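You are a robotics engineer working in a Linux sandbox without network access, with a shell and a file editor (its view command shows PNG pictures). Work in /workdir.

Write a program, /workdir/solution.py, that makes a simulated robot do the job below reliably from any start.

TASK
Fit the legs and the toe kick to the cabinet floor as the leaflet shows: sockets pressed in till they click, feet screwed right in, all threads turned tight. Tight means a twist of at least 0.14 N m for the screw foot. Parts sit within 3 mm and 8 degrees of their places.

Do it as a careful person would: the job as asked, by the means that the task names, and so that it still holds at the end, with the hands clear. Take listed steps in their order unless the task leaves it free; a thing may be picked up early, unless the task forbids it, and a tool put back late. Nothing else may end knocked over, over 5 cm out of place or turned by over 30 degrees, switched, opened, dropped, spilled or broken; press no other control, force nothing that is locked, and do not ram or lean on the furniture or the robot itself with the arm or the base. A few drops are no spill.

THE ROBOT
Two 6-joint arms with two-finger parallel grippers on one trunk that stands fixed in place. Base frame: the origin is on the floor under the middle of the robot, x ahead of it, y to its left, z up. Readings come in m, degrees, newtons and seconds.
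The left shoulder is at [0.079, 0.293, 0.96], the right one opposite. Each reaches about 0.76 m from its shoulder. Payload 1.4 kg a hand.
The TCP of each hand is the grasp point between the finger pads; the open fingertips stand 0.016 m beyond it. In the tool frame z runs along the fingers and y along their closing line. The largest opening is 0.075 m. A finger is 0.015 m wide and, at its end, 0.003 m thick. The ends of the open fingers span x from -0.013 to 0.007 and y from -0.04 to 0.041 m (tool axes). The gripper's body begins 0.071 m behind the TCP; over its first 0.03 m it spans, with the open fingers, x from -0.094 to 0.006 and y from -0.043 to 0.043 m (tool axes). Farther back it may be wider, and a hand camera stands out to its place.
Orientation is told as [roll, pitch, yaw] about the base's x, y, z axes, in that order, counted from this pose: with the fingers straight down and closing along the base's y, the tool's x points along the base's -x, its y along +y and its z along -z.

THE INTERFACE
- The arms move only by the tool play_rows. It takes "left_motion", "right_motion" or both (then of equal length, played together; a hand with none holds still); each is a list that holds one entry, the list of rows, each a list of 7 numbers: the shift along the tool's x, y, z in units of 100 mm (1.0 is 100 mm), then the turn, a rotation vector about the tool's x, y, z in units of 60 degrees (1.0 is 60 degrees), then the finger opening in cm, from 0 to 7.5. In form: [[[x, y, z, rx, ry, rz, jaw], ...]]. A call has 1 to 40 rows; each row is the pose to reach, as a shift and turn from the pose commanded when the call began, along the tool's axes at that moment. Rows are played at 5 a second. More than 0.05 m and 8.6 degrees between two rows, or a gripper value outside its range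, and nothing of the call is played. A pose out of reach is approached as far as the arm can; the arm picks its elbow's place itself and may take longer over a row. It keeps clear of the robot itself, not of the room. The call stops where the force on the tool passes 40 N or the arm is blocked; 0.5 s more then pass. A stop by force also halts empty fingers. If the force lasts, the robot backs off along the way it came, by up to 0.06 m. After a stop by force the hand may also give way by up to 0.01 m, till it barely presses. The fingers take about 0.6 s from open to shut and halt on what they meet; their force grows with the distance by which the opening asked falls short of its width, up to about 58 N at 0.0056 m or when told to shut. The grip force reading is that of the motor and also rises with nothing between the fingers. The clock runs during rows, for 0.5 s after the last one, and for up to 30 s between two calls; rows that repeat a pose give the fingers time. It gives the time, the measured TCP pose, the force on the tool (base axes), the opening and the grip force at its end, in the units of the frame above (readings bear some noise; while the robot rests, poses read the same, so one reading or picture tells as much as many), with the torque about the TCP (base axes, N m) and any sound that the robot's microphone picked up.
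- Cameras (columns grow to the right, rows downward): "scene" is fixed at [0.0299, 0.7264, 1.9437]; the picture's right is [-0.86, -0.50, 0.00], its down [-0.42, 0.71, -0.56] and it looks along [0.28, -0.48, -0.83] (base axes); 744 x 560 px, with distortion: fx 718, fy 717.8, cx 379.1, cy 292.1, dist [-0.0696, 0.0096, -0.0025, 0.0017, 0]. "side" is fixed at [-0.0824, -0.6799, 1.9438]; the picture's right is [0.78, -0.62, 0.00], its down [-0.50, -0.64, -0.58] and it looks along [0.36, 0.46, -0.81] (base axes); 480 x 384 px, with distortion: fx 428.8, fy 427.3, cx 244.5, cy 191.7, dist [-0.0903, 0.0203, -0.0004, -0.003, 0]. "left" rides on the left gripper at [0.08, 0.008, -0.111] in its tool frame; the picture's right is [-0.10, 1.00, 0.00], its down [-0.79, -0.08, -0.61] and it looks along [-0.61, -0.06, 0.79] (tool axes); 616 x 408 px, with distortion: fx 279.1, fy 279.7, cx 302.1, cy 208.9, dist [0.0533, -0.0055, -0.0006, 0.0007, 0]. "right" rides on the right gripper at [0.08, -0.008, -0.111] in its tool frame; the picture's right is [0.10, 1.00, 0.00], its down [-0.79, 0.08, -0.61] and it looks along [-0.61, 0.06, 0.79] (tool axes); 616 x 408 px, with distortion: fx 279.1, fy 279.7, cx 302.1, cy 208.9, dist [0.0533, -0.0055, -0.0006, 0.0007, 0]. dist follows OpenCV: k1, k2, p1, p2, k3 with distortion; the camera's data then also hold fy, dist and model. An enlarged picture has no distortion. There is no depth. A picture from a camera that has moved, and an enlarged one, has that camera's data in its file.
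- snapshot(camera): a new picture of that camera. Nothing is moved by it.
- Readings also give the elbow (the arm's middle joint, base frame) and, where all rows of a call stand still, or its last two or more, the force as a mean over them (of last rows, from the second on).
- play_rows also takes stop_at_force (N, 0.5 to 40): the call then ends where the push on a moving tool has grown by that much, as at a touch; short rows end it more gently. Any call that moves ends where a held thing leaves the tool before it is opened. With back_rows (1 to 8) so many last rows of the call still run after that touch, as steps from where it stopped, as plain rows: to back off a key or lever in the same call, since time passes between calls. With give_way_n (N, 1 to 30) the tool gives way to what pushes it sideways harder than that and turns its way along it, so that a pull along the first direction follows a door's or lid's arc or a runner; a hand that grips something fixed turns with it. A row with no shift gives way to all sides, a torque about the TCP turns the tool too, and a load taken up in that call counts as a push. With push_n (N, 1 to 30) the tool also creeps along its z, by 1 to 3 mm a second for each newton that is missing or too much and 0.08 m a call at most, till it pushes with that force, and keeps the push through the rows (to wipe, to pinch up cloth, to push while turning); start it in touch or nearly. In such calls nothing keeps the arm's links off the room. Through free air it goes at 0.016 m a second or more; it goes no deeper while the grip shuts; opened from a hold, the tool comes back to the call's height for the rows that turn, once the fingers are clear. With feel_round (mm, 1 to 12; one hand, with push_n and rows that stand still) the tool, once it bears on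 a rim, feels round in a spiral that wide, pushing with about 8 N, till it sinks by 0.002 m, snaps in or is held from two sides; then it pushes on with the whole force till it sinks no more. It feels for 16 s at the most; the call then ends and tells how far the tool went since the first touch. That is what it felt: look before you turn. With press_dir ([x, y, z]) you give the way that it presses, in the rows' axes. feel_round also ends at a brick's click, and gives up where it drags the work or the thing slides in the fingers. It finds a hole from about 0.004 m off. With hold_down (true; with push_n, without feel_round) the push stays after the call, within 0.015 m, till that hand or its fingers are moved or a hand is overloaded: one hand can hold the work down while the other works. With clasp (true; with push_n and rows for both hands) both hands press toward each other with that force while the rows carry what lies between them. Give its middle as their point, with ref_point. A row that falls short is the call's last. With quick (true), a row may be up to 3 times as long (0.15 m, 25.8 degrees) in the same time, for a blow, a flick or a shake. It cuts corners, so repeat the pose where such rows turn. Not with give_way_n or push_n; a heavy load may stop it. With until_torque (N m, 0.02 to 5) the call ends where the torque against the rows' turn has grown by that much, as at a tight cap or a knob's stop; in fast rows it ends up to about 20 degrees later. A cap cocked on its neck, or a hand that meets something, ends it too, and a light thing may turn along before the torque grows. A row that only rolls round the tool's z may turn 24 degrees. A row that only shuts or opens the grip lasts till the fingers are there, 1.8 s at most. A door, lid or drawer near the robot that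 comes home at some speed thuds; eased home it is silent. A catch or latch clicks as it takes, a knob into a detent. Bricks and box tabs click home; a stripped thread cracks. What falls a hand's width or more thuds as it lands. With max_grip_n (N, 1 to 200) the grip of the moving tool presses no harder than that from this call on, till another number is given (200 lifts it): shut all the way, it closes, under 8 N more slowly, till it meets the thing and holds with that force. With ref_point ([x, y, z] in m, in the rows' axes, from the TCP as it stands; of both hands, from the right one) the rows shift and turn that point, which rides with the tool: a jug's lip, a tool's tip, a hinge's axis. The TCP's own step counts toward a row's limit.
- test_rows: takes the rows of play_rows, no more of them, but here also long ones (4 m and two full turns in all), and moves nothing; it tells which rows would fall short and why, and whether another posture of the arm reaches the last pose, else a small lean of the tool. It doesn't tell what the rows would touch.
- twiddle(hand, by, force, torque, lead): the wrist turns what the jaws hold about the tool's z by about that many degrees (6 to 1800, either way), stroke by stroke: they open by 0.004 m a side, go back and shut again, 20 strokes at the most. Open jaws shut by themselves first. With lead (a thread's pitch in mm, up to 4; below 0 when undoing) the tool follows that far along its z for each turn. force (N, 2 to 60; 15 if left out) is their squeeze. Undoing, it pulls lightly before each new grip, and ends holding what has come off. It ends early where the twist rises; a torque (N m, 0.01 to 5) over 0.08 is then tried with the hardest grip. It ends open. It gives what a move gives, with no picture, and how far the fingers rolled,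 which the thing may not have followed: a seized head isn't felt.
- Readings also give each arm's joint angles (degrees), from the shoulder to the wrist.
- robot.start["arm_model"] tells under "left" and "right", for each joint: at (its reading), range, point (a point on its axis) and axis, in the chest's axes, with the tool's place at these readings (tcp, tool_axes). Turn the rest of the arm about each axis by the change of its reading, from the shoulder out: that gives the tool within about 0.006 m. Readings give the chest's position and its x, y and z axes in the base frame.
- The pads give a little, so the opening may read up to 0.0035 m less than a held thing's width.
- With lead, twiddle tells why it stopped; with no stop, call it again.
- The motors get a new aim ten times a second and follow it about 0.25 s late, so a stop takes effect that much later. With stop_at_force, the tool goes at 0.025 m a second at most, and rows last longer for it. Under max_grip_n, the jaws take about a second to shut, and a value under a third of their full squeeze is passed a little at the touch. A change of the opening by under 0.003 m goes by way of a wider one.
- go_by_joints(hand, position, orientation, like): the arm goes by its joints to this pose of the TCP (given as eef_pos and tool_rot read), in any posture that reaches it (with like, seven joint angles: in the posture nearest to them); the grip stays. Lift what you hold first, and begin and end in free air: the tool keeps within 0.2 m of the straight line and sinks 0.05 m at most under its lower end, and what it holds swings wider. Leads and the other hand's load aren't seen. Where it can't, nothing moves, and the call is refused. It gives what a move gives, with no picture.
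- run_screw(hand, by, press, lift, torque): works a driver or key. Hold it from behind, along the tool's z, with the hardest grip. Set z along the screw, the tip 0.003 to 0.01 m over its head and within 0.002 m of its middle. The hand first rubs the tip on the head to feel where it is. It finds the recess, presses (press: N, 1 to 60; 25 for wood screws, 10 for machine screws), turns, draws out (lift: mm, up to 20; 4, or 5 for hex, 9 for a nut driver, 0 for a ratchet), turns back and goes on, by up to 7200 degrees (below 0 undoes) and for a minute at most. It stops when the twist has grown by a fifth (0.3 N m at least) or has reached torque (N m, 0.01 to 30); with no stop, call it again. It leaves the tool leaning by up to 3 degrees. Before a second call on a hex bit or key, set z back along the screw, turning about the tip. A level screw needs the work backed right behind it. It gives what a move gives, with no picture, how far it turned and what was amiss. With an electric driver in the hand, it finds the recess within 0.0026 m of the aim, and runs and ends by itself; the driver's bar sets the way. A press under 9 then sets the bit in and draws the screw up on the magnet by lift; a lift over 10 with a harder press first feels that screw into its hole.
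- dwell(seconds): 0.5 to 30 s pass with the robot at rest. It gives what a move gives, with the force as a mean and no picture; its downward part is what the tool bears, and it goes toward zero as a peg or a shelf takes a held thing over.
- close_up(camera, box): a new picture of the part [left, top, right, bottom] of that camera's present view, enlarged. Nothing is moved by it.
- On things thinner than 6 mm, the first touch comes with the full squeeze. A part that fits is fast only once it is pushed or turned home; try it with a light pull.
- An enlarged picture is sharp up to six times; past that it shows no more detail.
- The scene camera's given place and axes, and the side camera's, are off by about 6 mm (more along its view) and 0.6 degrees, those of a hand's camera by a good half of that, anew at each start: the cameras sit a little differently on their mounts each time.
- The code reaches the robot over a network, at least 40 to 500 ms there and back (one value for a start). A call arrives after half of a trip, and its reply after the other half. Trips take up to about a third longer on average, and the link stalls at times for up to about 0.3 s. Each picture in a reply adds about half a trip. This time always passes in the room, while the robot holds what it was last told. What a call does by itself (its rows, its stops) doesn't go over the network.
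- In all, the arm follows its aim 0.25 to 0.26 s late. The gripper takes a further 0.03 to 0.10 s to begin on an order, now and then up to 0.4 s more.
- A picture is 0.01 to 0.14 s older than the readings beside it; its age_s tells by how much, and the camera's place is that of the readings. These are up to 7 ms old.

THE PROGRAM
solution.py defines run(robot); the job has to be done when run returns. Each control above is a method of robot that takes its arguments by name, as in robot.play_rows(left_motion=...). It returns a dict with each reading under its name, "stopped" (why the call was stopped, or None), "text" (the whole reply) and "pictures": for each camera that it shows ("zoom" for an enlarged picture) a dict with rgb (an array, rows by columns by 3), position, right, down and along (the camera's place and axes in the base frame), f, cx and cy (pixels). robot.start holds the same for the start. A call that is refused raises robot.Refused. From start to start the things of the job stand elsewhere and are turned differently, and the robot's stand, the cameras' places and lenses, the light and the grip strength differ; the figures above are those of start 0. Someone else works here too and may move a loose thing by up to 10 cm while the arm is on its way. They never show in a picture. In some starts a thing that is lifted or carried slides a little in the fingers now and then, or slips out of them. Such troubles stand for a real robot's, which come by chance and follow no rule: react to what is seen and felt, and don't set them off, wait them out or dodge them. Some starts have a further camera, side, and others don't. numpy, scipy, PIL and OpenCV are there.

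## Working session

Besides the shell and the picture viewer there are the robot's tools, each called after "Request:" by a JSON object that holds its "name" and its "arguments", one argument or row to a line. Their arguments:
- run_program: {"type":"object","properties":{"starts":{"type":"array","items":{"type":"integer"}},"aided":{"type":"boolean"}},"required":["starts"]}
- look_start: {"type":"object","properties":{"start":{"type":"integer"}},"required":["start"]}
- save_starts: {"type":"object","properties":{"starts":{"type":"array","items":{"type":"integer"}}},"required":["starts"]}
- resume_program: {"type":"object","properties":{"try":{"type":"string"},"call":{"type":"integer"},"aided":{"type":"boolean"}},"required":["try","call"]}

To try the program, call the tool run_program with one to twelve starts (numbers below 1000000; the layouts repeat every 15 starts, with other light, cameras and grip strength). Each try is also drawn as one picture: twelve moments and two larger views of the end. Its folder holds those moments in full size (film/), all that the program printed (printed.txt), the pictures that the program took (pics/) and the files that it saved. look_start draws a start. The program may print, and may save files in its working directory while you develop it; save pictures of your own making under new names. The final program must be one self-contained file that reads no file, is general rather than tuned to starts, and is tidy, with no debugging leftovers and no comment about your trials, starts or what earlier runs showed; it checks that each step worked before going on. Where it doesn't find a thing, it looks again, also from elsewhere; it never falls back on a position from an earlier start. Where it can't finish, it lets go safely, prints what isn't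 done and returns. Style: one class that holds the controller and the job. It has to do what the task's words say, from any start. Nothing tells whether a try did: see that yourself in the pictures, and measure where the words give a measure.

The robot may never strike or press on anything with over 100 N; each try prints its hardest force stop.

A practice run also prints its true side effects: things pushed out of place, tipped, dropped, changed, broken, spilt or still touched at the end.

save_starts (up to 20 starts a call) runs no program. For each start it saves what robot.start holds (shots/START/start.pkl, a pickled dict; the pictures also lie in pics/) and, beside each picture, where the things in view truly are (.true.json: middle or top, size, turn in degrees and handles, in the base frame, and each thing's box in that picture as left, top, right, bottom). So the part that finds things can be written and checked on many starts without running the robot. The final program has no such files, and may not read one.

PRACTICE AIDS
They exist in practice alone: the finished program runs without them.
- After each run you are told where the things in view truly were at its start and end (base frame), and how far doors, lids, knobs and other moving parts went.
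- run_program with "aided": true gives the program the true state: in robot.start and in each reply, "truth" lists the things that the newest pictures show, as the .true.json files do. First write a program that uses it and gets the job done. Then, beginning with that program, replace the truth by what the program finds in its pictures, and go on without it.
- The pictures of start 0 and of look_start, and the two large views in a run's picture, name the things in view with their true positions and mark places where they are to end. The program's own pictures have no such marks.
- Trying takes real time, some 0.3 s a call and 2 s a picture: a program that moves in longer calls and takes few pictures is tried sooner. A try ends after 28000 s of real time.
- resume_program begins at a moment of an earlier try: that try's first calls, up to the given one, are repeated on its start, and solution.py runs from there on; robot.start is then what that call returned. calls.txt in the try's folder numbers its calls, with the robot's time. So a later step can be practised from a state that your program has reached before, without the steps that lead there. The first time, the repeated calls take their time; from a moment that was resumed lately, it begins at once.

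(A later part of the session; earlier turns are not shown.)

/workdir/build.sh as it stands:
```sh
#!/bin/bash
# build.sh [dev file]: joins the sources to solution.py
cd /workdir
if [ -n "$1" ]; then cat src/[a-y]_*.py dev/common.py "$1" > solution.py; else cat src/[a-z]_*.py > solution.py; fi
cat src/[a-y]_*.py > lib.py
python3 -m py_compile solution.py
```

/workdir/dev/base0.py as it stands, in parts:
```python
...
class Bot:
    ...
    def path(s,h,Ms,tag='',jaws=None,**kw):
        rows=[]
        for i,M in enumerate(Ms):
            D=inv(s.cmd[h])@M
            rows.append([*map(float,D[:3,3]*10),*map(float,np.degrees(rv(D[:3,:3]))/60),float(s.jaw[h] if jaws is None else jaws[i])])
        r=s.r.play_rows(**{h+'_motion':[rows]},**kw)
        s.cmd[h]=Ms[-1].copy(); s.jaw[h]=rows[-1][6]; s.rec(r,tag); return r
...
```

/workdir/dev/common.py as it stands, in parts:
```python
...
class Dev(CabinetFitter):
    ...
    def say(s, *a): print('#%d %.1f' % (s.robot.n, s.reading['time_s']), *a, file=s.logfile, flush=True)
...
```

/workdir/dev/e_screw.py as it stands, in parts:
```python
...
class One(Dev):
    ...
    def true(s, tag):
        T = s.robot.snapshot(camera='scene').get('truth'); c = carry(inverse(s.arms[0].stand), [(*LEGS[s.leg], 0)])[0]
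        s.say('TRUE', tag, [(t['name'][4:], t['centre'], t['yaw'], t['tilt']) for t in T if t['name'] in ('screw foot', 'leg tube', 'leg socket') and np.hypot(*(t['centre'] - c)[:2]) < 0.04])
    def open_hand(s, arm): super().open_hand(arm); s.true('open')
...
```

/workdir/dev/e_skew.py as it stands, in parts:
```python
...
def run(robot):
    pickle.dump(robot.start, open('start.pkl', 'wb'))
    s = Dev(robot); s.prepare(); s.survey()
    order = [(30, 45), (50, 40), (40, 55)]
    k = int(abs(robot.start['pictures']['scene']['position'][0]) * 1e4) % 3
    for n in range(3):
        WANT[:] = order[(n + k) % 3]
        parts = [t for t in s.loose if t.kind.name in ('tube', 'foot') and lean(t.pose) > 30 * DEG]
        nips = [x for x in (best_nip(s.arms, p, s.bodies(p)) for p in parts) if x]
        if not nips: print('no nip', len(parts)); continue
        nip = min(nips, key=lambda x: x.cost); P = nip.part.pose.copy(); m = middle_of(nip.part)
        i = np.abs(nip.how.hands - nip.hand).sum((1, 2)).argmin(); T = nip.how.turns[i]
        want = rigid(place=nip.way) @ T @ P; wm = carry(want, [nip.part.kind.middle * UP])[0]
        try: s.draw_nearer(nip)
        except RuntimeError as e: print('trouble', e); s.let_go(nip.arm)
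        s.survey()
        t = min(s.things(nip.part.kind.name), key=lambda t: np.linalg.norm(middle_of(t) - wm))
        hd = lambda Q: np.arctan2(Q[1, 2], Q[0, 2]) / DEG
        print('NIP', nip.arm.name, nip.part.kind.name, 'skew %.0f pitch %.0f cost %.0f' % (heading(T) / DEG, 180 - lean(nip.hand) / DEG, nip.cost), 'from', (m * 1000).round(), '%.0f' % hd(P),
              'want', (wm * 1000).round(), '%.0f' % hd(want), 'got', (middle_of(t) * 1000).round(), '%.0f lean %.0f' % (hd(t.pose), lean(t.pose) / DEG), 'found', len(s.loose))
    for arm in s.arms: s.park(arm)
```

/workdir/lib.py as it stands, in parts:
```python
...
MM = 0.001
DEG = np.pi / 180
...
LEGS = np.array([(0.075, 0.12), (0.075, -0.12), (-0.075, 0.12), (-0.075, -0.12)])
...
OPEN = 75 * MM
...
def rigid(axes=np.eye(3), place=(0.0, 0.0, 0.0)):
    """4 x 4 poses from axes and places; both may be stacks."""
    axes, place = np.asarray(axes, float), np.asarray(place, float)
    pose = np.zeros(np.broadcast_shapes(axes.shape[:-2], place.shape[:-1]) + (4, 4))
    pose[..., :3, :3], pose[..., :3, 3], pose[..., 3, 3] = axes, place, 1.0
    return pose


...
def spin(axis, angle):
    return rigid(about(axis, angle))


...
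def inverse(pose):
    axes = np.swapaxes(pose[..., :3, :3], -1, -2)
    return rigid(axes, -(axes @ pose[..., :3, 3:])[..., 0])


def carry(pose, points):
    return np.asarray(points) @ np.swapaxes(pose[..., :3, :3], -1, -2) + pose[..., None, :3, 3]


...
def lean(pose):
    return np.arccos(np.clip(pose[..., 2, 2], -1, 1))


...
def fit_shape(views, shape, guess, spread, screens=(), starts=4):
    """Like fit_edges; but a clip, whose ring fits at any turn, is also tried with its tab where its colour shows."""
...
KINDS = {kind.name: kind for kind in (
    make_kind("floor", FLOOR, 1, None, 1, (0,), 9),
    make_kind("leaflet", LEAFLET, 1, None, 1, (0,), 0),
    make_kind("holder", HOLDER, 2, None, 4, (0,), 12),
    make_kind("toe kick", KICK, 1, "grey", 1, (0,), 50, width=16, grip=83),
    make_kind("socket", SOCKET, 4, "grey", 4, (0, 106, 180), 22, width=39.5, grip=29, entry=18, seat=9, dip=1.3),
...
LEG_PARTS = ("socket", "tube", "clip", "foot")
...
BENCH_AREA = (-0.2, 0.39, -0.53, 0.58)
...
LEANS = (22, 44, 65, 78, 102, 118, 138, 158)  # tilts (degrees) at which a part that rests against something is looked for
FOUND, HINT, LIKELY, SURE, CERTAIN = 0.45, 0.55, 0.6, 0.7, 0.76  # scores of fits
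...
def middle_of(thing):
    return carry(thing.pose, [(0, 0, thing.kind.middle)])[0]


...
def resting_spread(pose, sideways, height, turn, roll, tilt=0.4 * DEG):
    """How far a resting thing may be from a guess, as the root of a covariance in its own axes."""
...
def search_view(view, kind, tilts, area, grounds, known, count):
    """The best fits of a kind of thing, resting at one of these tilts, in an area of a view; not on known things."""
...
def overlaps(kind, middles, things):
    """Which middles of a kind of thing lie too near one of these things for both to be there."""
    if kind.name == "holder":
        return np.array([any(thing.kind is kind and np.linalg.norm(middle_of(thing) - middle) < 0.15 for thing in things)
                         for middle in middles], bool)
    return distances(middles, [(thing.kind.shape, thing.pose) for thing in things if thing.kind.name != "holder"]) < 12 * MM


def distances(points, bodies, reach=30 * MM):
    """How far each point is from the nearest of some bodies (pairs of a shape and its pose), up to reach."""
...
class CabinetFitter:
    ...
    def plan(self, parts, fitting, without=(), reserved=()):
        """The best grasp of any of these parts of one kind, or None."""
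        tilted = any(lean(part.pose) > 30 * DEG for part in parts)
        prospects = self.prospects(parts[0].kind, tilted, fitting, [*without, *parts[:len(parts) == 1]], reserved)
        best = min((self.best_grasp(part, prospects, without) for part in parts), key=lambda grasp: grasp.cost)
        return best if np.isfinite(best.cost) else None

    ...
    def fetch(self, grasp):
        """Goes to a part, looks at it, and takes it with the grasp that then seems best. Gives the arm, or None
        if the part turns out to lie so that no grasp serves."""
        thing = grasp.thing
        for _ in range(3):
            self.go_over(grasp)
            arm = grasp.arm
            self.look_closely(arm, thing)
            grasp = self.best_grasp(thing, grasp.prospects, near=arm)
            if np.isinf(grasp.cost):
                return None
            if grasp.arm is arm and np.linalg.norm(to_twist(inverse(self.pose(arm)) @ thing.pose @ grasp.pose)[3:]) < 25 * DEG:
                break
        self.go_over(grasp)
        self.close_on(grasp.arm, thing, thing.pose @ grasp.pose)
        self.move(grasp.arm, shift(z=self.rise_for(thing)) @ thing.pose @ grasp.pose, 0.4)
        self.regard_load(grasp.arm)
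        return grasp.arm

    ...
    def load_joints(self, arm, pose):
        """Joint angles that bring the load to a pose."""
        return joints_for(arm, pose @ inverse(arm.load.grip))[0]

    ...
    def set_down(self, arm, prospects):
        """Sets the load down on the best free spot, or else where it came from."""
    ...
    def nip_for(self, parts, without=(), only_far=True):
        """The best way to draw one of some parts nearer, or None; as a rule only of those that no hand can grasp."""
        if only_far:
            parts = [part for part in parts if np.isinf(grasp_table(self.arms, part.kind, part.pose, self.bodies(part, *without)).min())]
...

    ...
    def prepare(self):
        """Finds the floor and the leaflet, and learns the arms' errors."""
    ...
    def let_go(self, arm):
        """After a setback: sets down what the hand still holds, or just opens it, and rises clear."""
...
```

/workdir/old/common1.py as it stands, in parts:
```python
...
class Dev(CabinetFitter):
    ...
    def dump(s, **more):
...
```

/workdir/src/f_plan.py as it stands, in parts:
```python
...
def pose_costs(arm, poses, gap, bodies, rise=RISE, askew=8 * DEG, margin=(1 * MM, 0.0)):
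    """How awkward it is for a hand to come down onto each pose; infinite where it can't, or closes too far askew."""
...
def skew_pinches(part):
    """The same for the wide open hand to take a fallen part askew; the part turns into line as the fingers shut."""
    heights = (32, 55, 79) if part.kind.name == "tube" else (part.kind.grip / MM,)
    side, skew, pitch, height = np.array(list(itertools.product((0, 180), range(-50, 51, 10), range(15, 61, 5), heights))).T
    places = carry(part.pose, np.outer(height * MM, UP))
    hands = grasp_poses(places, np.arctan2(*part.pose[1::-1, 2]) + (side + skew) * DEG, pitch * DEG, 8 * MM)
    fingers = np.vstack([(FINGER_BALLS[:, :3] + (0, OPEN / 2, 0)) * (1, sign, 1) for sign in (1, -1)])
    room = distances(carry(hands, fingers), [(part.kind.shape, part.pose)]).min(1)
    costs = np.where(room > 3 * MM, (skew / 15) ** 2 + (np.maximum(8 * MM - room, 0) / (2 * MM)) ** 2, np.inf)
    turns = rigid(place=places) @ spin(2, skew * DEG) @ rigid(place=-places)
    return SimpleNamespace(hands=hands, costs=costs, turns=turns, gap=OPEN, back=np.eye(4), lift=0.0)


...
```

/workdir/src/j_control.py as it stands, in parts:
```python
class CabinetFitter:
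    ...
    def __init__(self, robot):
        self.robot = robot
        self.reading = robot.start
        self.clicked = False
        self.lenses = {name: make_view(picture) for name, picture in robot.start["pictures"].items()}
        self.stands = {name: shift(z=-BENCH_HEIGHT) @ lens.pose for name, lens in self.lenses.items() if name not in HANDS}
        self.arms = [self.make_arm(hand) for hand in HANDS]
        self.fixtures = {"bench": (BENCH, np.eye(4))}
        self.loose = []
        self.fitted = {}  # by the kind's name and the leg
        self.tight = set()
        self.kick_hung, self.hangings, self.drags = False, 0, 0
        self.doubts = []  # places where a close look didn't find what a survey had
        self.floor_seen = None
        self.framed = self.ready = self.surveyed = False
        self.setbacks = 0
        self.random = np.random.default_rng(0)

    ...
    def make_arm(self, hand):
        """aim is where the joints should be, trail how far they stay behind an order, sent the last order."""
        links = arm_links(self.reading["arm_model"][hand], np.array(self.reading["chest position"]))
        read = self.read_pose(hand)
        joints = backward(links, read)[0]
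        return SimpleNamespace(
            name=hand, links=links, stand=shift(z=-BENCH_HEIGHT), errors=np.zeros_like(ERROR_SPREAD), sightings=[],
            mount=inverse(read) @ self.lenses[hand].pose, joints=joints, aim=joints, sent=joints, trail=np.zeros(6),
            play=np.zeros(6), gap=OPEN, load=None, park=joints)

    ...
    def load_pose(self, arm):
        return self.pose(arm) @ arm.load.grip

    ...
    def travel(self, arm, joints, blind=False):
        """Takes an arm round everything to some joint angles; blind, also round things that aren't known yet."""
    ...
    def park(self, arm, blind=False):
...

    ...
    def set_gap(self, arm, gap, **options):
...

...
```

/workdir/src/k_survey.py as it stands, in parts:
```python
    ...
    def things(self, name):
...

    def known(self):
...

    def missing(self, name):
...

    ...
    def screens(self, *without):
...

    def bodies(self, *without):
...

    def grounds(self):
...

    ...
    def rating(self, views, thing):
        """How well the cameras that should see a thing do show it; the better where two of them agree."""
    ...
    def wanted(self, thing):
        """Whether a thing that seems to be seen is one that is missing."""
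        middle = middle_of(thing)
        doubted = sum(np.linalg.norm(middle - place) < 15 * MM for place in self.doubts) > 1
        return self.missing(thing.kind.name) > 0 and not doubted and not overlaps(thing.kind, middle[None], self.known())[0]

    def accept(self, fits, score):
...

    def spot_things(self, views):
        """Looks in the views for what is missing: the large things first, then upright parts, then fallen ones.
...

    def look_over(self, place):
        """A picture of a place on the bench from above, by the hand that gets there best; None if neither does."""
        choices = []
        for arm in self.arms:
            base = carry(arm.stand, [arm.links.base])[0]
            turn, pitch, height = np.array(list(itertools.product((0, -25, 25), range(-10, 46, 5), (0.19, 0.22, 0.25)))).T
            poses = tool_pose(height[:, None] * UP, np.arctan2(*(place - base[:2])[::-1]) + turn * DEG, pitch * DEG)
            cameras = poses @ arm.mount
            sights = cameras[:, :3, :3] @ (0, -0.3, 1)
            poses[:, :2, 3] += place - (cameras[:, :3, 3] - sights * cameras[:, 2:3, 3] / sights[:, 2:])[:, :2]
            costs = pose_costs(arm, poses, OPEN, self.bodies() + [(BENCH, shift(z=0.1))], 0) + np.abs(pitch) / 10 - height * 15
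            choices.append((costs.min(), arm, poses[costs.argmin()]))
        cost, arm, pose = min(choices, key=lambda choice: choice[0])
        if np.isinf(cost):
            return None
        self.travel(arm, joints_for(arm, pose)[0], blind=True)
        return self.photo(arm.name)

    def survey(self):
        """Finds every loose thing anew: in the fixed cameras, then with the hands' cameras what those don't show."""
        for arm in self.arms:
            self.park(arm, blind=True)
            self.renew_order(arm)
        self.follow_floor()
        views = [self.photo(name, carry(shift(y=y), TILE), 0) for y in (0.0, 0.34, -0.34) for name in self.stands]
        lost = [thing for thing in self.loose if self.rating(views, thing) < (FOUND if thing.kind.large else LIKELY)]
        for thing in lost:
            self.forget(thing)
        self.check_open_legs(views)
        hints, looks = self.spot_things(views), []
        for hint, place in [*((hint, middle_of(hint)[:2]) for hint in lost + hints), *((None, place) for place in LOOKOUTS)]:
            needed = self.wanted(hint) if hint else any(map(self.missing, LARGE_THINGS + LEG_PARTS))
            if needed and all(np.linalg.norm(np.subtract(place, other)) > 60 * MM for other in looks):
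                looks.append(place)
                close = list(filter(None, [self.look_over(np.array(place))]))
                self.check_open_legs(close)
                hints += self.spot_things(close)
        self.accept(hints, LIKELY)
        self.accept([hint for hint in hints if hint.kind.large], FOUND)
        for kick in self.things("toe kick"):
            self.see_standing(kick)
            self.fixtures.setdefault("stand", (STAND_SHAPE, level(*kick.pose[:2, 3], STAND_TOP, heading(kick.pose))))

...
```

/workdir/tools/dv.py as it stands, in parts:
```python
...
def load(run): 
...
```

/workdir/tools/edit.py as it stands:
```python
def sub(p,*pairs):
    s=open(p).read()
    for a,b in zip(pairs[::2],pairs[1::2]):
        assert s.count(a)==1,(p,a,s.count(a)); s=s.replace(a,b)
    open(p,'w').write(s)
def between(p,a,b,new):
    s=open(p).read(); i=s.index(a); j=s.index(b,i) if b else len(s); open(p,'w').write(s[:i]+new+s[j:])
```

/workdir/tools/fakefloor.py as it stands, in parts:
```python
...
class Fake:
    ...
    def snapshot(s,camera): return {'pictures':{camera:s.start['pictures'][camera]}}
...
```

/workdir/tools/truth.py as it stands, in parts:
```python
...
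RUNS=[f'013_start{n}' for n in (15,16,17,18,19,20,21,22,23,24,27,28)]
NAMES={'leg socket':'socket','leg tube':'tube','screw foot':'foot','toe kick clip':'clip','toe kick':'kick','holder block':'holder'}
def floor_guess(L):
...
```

```bash
cd /workdir && export OMP_NUM_THREADS=1 OPENBLAS_NUM_THREADS=1 && python3 - <<'E'
import sys; sys.path.insert(0,'tools')
from edit import sub
sub('src/k_survey.py',
"""        return self.missing(thing.kind.name) > 0 and not doubted and not overlaps(thing.kind, middle[None], self.known())[0]
""",
"""        printed = distances(middle[None], [self.fixtures["leaflet"]])[0] < 0
        return self.missing(thing.kind.name) > 0 and not (doubted or printed or overlaps(thing.kind, middle[None], self.known())[0])
""",
"""    def look_over(self, place):""",
"""    def spot_leaning(self, views):
        \"\"\"Looks for missing parts at the tilts in between, as they may rest against something. Gives the fits.\"\"\"
        fits = []
        for name, view in itertools.product(LEG_PARTS, views):
            if self.missing(name):
                for fit in search_view(view, KINDS[name], LEANS, BENCH_AREA, self.grounds(), self.known(), 20):
                    if fit.score > HINT and self.wanted(fit):
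                        spread = resting_spread(fit.pose, 5 * MM, 5 * MM, 4 * DEG, 20 * DEG * (name == "tube"), 4 * DEG)
                        fit.pose = (fit_shape(views, fit.kind.shape, fit.pose, spread, self.screens()) or fit).pose
                        fit.score = self.rating(views, fit)
                        fits.append(fit)
                self.accept(fits, CERTAIN + 0.04)
        return fits

    def look_over(self, place):""",
"""                hints += self.spot_things(close)
        self.accept(hints, LIKELY)
""", """                hints += self.spot_things(close)
                views += close
        self.accept(hints, SURE)
        self.accept(hints + self.spot_leaning(views), LIKELY)
""")
sub('src/f_plan.py',
"""    \"\"\"The same for the wide open hand to take a fallen part askew; the part turns into line as the fingers shut.\"\"\"
    heights = (32, 55, 79) if part.kind.name == "tube" else (part.kind.grip / MM,)
    side, skew, pitch, height = np.array(list(itertools.product((0, 180), range(-50, 51, 10), range(15, 61, 5), heights))).T
""", """    \"\"\"The same for the wide open hand to take a fallen part askew; a tube turns into line as the fingers shut.\"\"\"
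    tube = part.kind.name == "tube"
    ways = [(skew, height) for skew in range(-50, 51, 10) for height in ((35, 45, 55, 65, 75) if tube else (part.kind.grip / MM,))
            if (abs(height - 55) + 17 * np.tan(abs(skew) * DEG) < 27 if tube else abs(skew) <= 40)]
    skew, height, side, pitch = np.array([(*way, side, pitch) for way in ways for side in (0, 180) for pitch in range(15, 61, 5)]).T
""",
"""spin(2, skew * DEG) @ rigid(place=-places)""", """spin(2, skew * DEG * tube) @ rigid(place=-places)""")
E
cat > dev/e_drop.py <<'E'
def run(robot):
    pickle.dump(robot.start, open('start.pkl', 'wb'))
    s = Dev(robot); s.prepare(); s.survey()
    seed = int(abs(robot.start['pictures']['scene']['position'][0]) * 1e4); rng = np.random.default_rng(seed)
    TRUE = dict(socket='leg socket', tube='leg tube', clip='toe kick clip', foot='screw foot')
    def truth(name):
        out = []
        for cam in s.stands:
            for t in s.robot.snapshot(camera=cam).get('truth', []):
                if t['name'] == TRUE[name]: out.append((carry(s.arms[0].stand, [t['centre']])[0], t['tilt']))
        return out
    for name in rng.permutation(LEG_PARTS):
        try:
            for arm in s.arms: s.let_go(arm)
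            grasp = s.plan([t for t in s.things(name) if lean(t.pose) < 0.2], False); arm = grasp and s.fetch(grasp)
            if not arm: print(name, 'no grasp'); continue
            here = s.load_pose(arm); leg = LEGS[np.linalg.norm(LEGS - here[:2, 3], axis=1).argmin()]; others = [middle_of(t) for t in s.things(name)]
            for _ in range(30):
                p = np.r_[here[:2, 3] + rng.uniform(0.15, 1) * (leg - here[:2, 3]), rng.uniform(0.05, 0.13)]
                pose = rigid(place=p - here[:3, 3]) @ here
                if np.isfinite(pose_costs(arm, (pose @ inverse(arm.load.grip))[None], OPEN, s.bodies(), 0, 25 * DEG)[0]) and distances(carry(pose, arm.load.kind.shape.corners), s.bodies()).min() > 15 * MM: break
            s.travel(arm, s.load_joints(arm, pose)); arm.load = None; s.set_gap(arm, OPEN); s.say('GRASP dropped', name, (p * 1000).round())
            s.let_go(arm); s.survey()
            new = lambda m: all(np.linalg.norm(m - o) > 0.02 for o in others)
            T = [(m, t) for m, t in truth(name) if new(m)][:1]; F = [t for t in s.things(name) if new(middle_of(t))]
            text = f"{name} drop {(p * 1000).round()} true {[((m * 1000).round(), t) for m, t in T]} found {[((middle_of(t) * 1000).round(), round(lean(t.pose) / DEG)) for t in F]} n{len(s.loose)}".replace('array', '')
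            if F:
                g = s.plan(F[:1], True); text += ' cost %s' % (g and round(float(g.cost)))
                print(text, end=' '); text = ''
                arm = g and s.fetch(g)
                if arm: s.set_down(arm, g.prospects); text = 'set down at lean %.0f' % (lean(s.loose[-1].pose) / DEG)
                elif not g: n = s.nip_for(F[:1], only_far=False); text = 'nip %s' % (n and round(n.cost))
            print(text)
        except (RuntimeError, ValueError) as e:
            print(name, 'trouble', e)
            try:
                for arm in s.arms: s.let_go(arm)
                s.survey()
            except RuntimeError as e: print('again', e)
    for arm in s.arms: s.let_go(arm); s.park(arm)
E
./build.sh dev/e_drop.py; grep -n "stand\b" src/j_control.py | head; grep -n "BENCH_HEIGHT" src/*.py | head; timeout 300 python3 tools/synth.py 5,12 2>&1 | cut -c1-300 | tail -4
```

```text
32:            name=hand, links=links, stand=shift(z=-BENCH_HEIGHT), errors=np.zeros_like(ERROR_SPREAD), sightings=[],
60:        return SLAB, true_stand(arm, arm.errors) @ rigid(place=-hand_offset(arm.errors))
154:        """Takes up how far the joints stand from their aim in free air, for the next orders."""
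168:        load = np.r_[force @ arm.stand[:3, :3], (torque + np.cross(lever, force)) @ arm.stand[:3, :3]]
235:                    arm.stand = inverse(blend(floors[0], floors[-1], 0.5)) @ arm.stand
267:        base, arm.sightings, arm.errors = carry(arm.stand, [arm.links.base])[0], [], np.zeros_like(ERROR_SPREAD)
src/a_geometry.py:21:BENCH_HEIGHT = 0.74
src/j_control.py:11:        self.stands = {name: shift(z=-BENCH_HEIGHT) @ lens.pose for name, lens in self.lenses.items() if name not in HANDS}
src/j_control.py:32:            name=hand, links=links, stand=shift(z=-BENCH_HEIGHT), errors=np.zeros_like(ERROR_SPREAD), sightings=[],
5 OK  stand 10 [2.  3.1] nips 0 [] down 0 drag 0 [] [] []
12 OK  stand 9 [0.3 2.5] nips 0 [] down 2 drag 0 [] [] []
```

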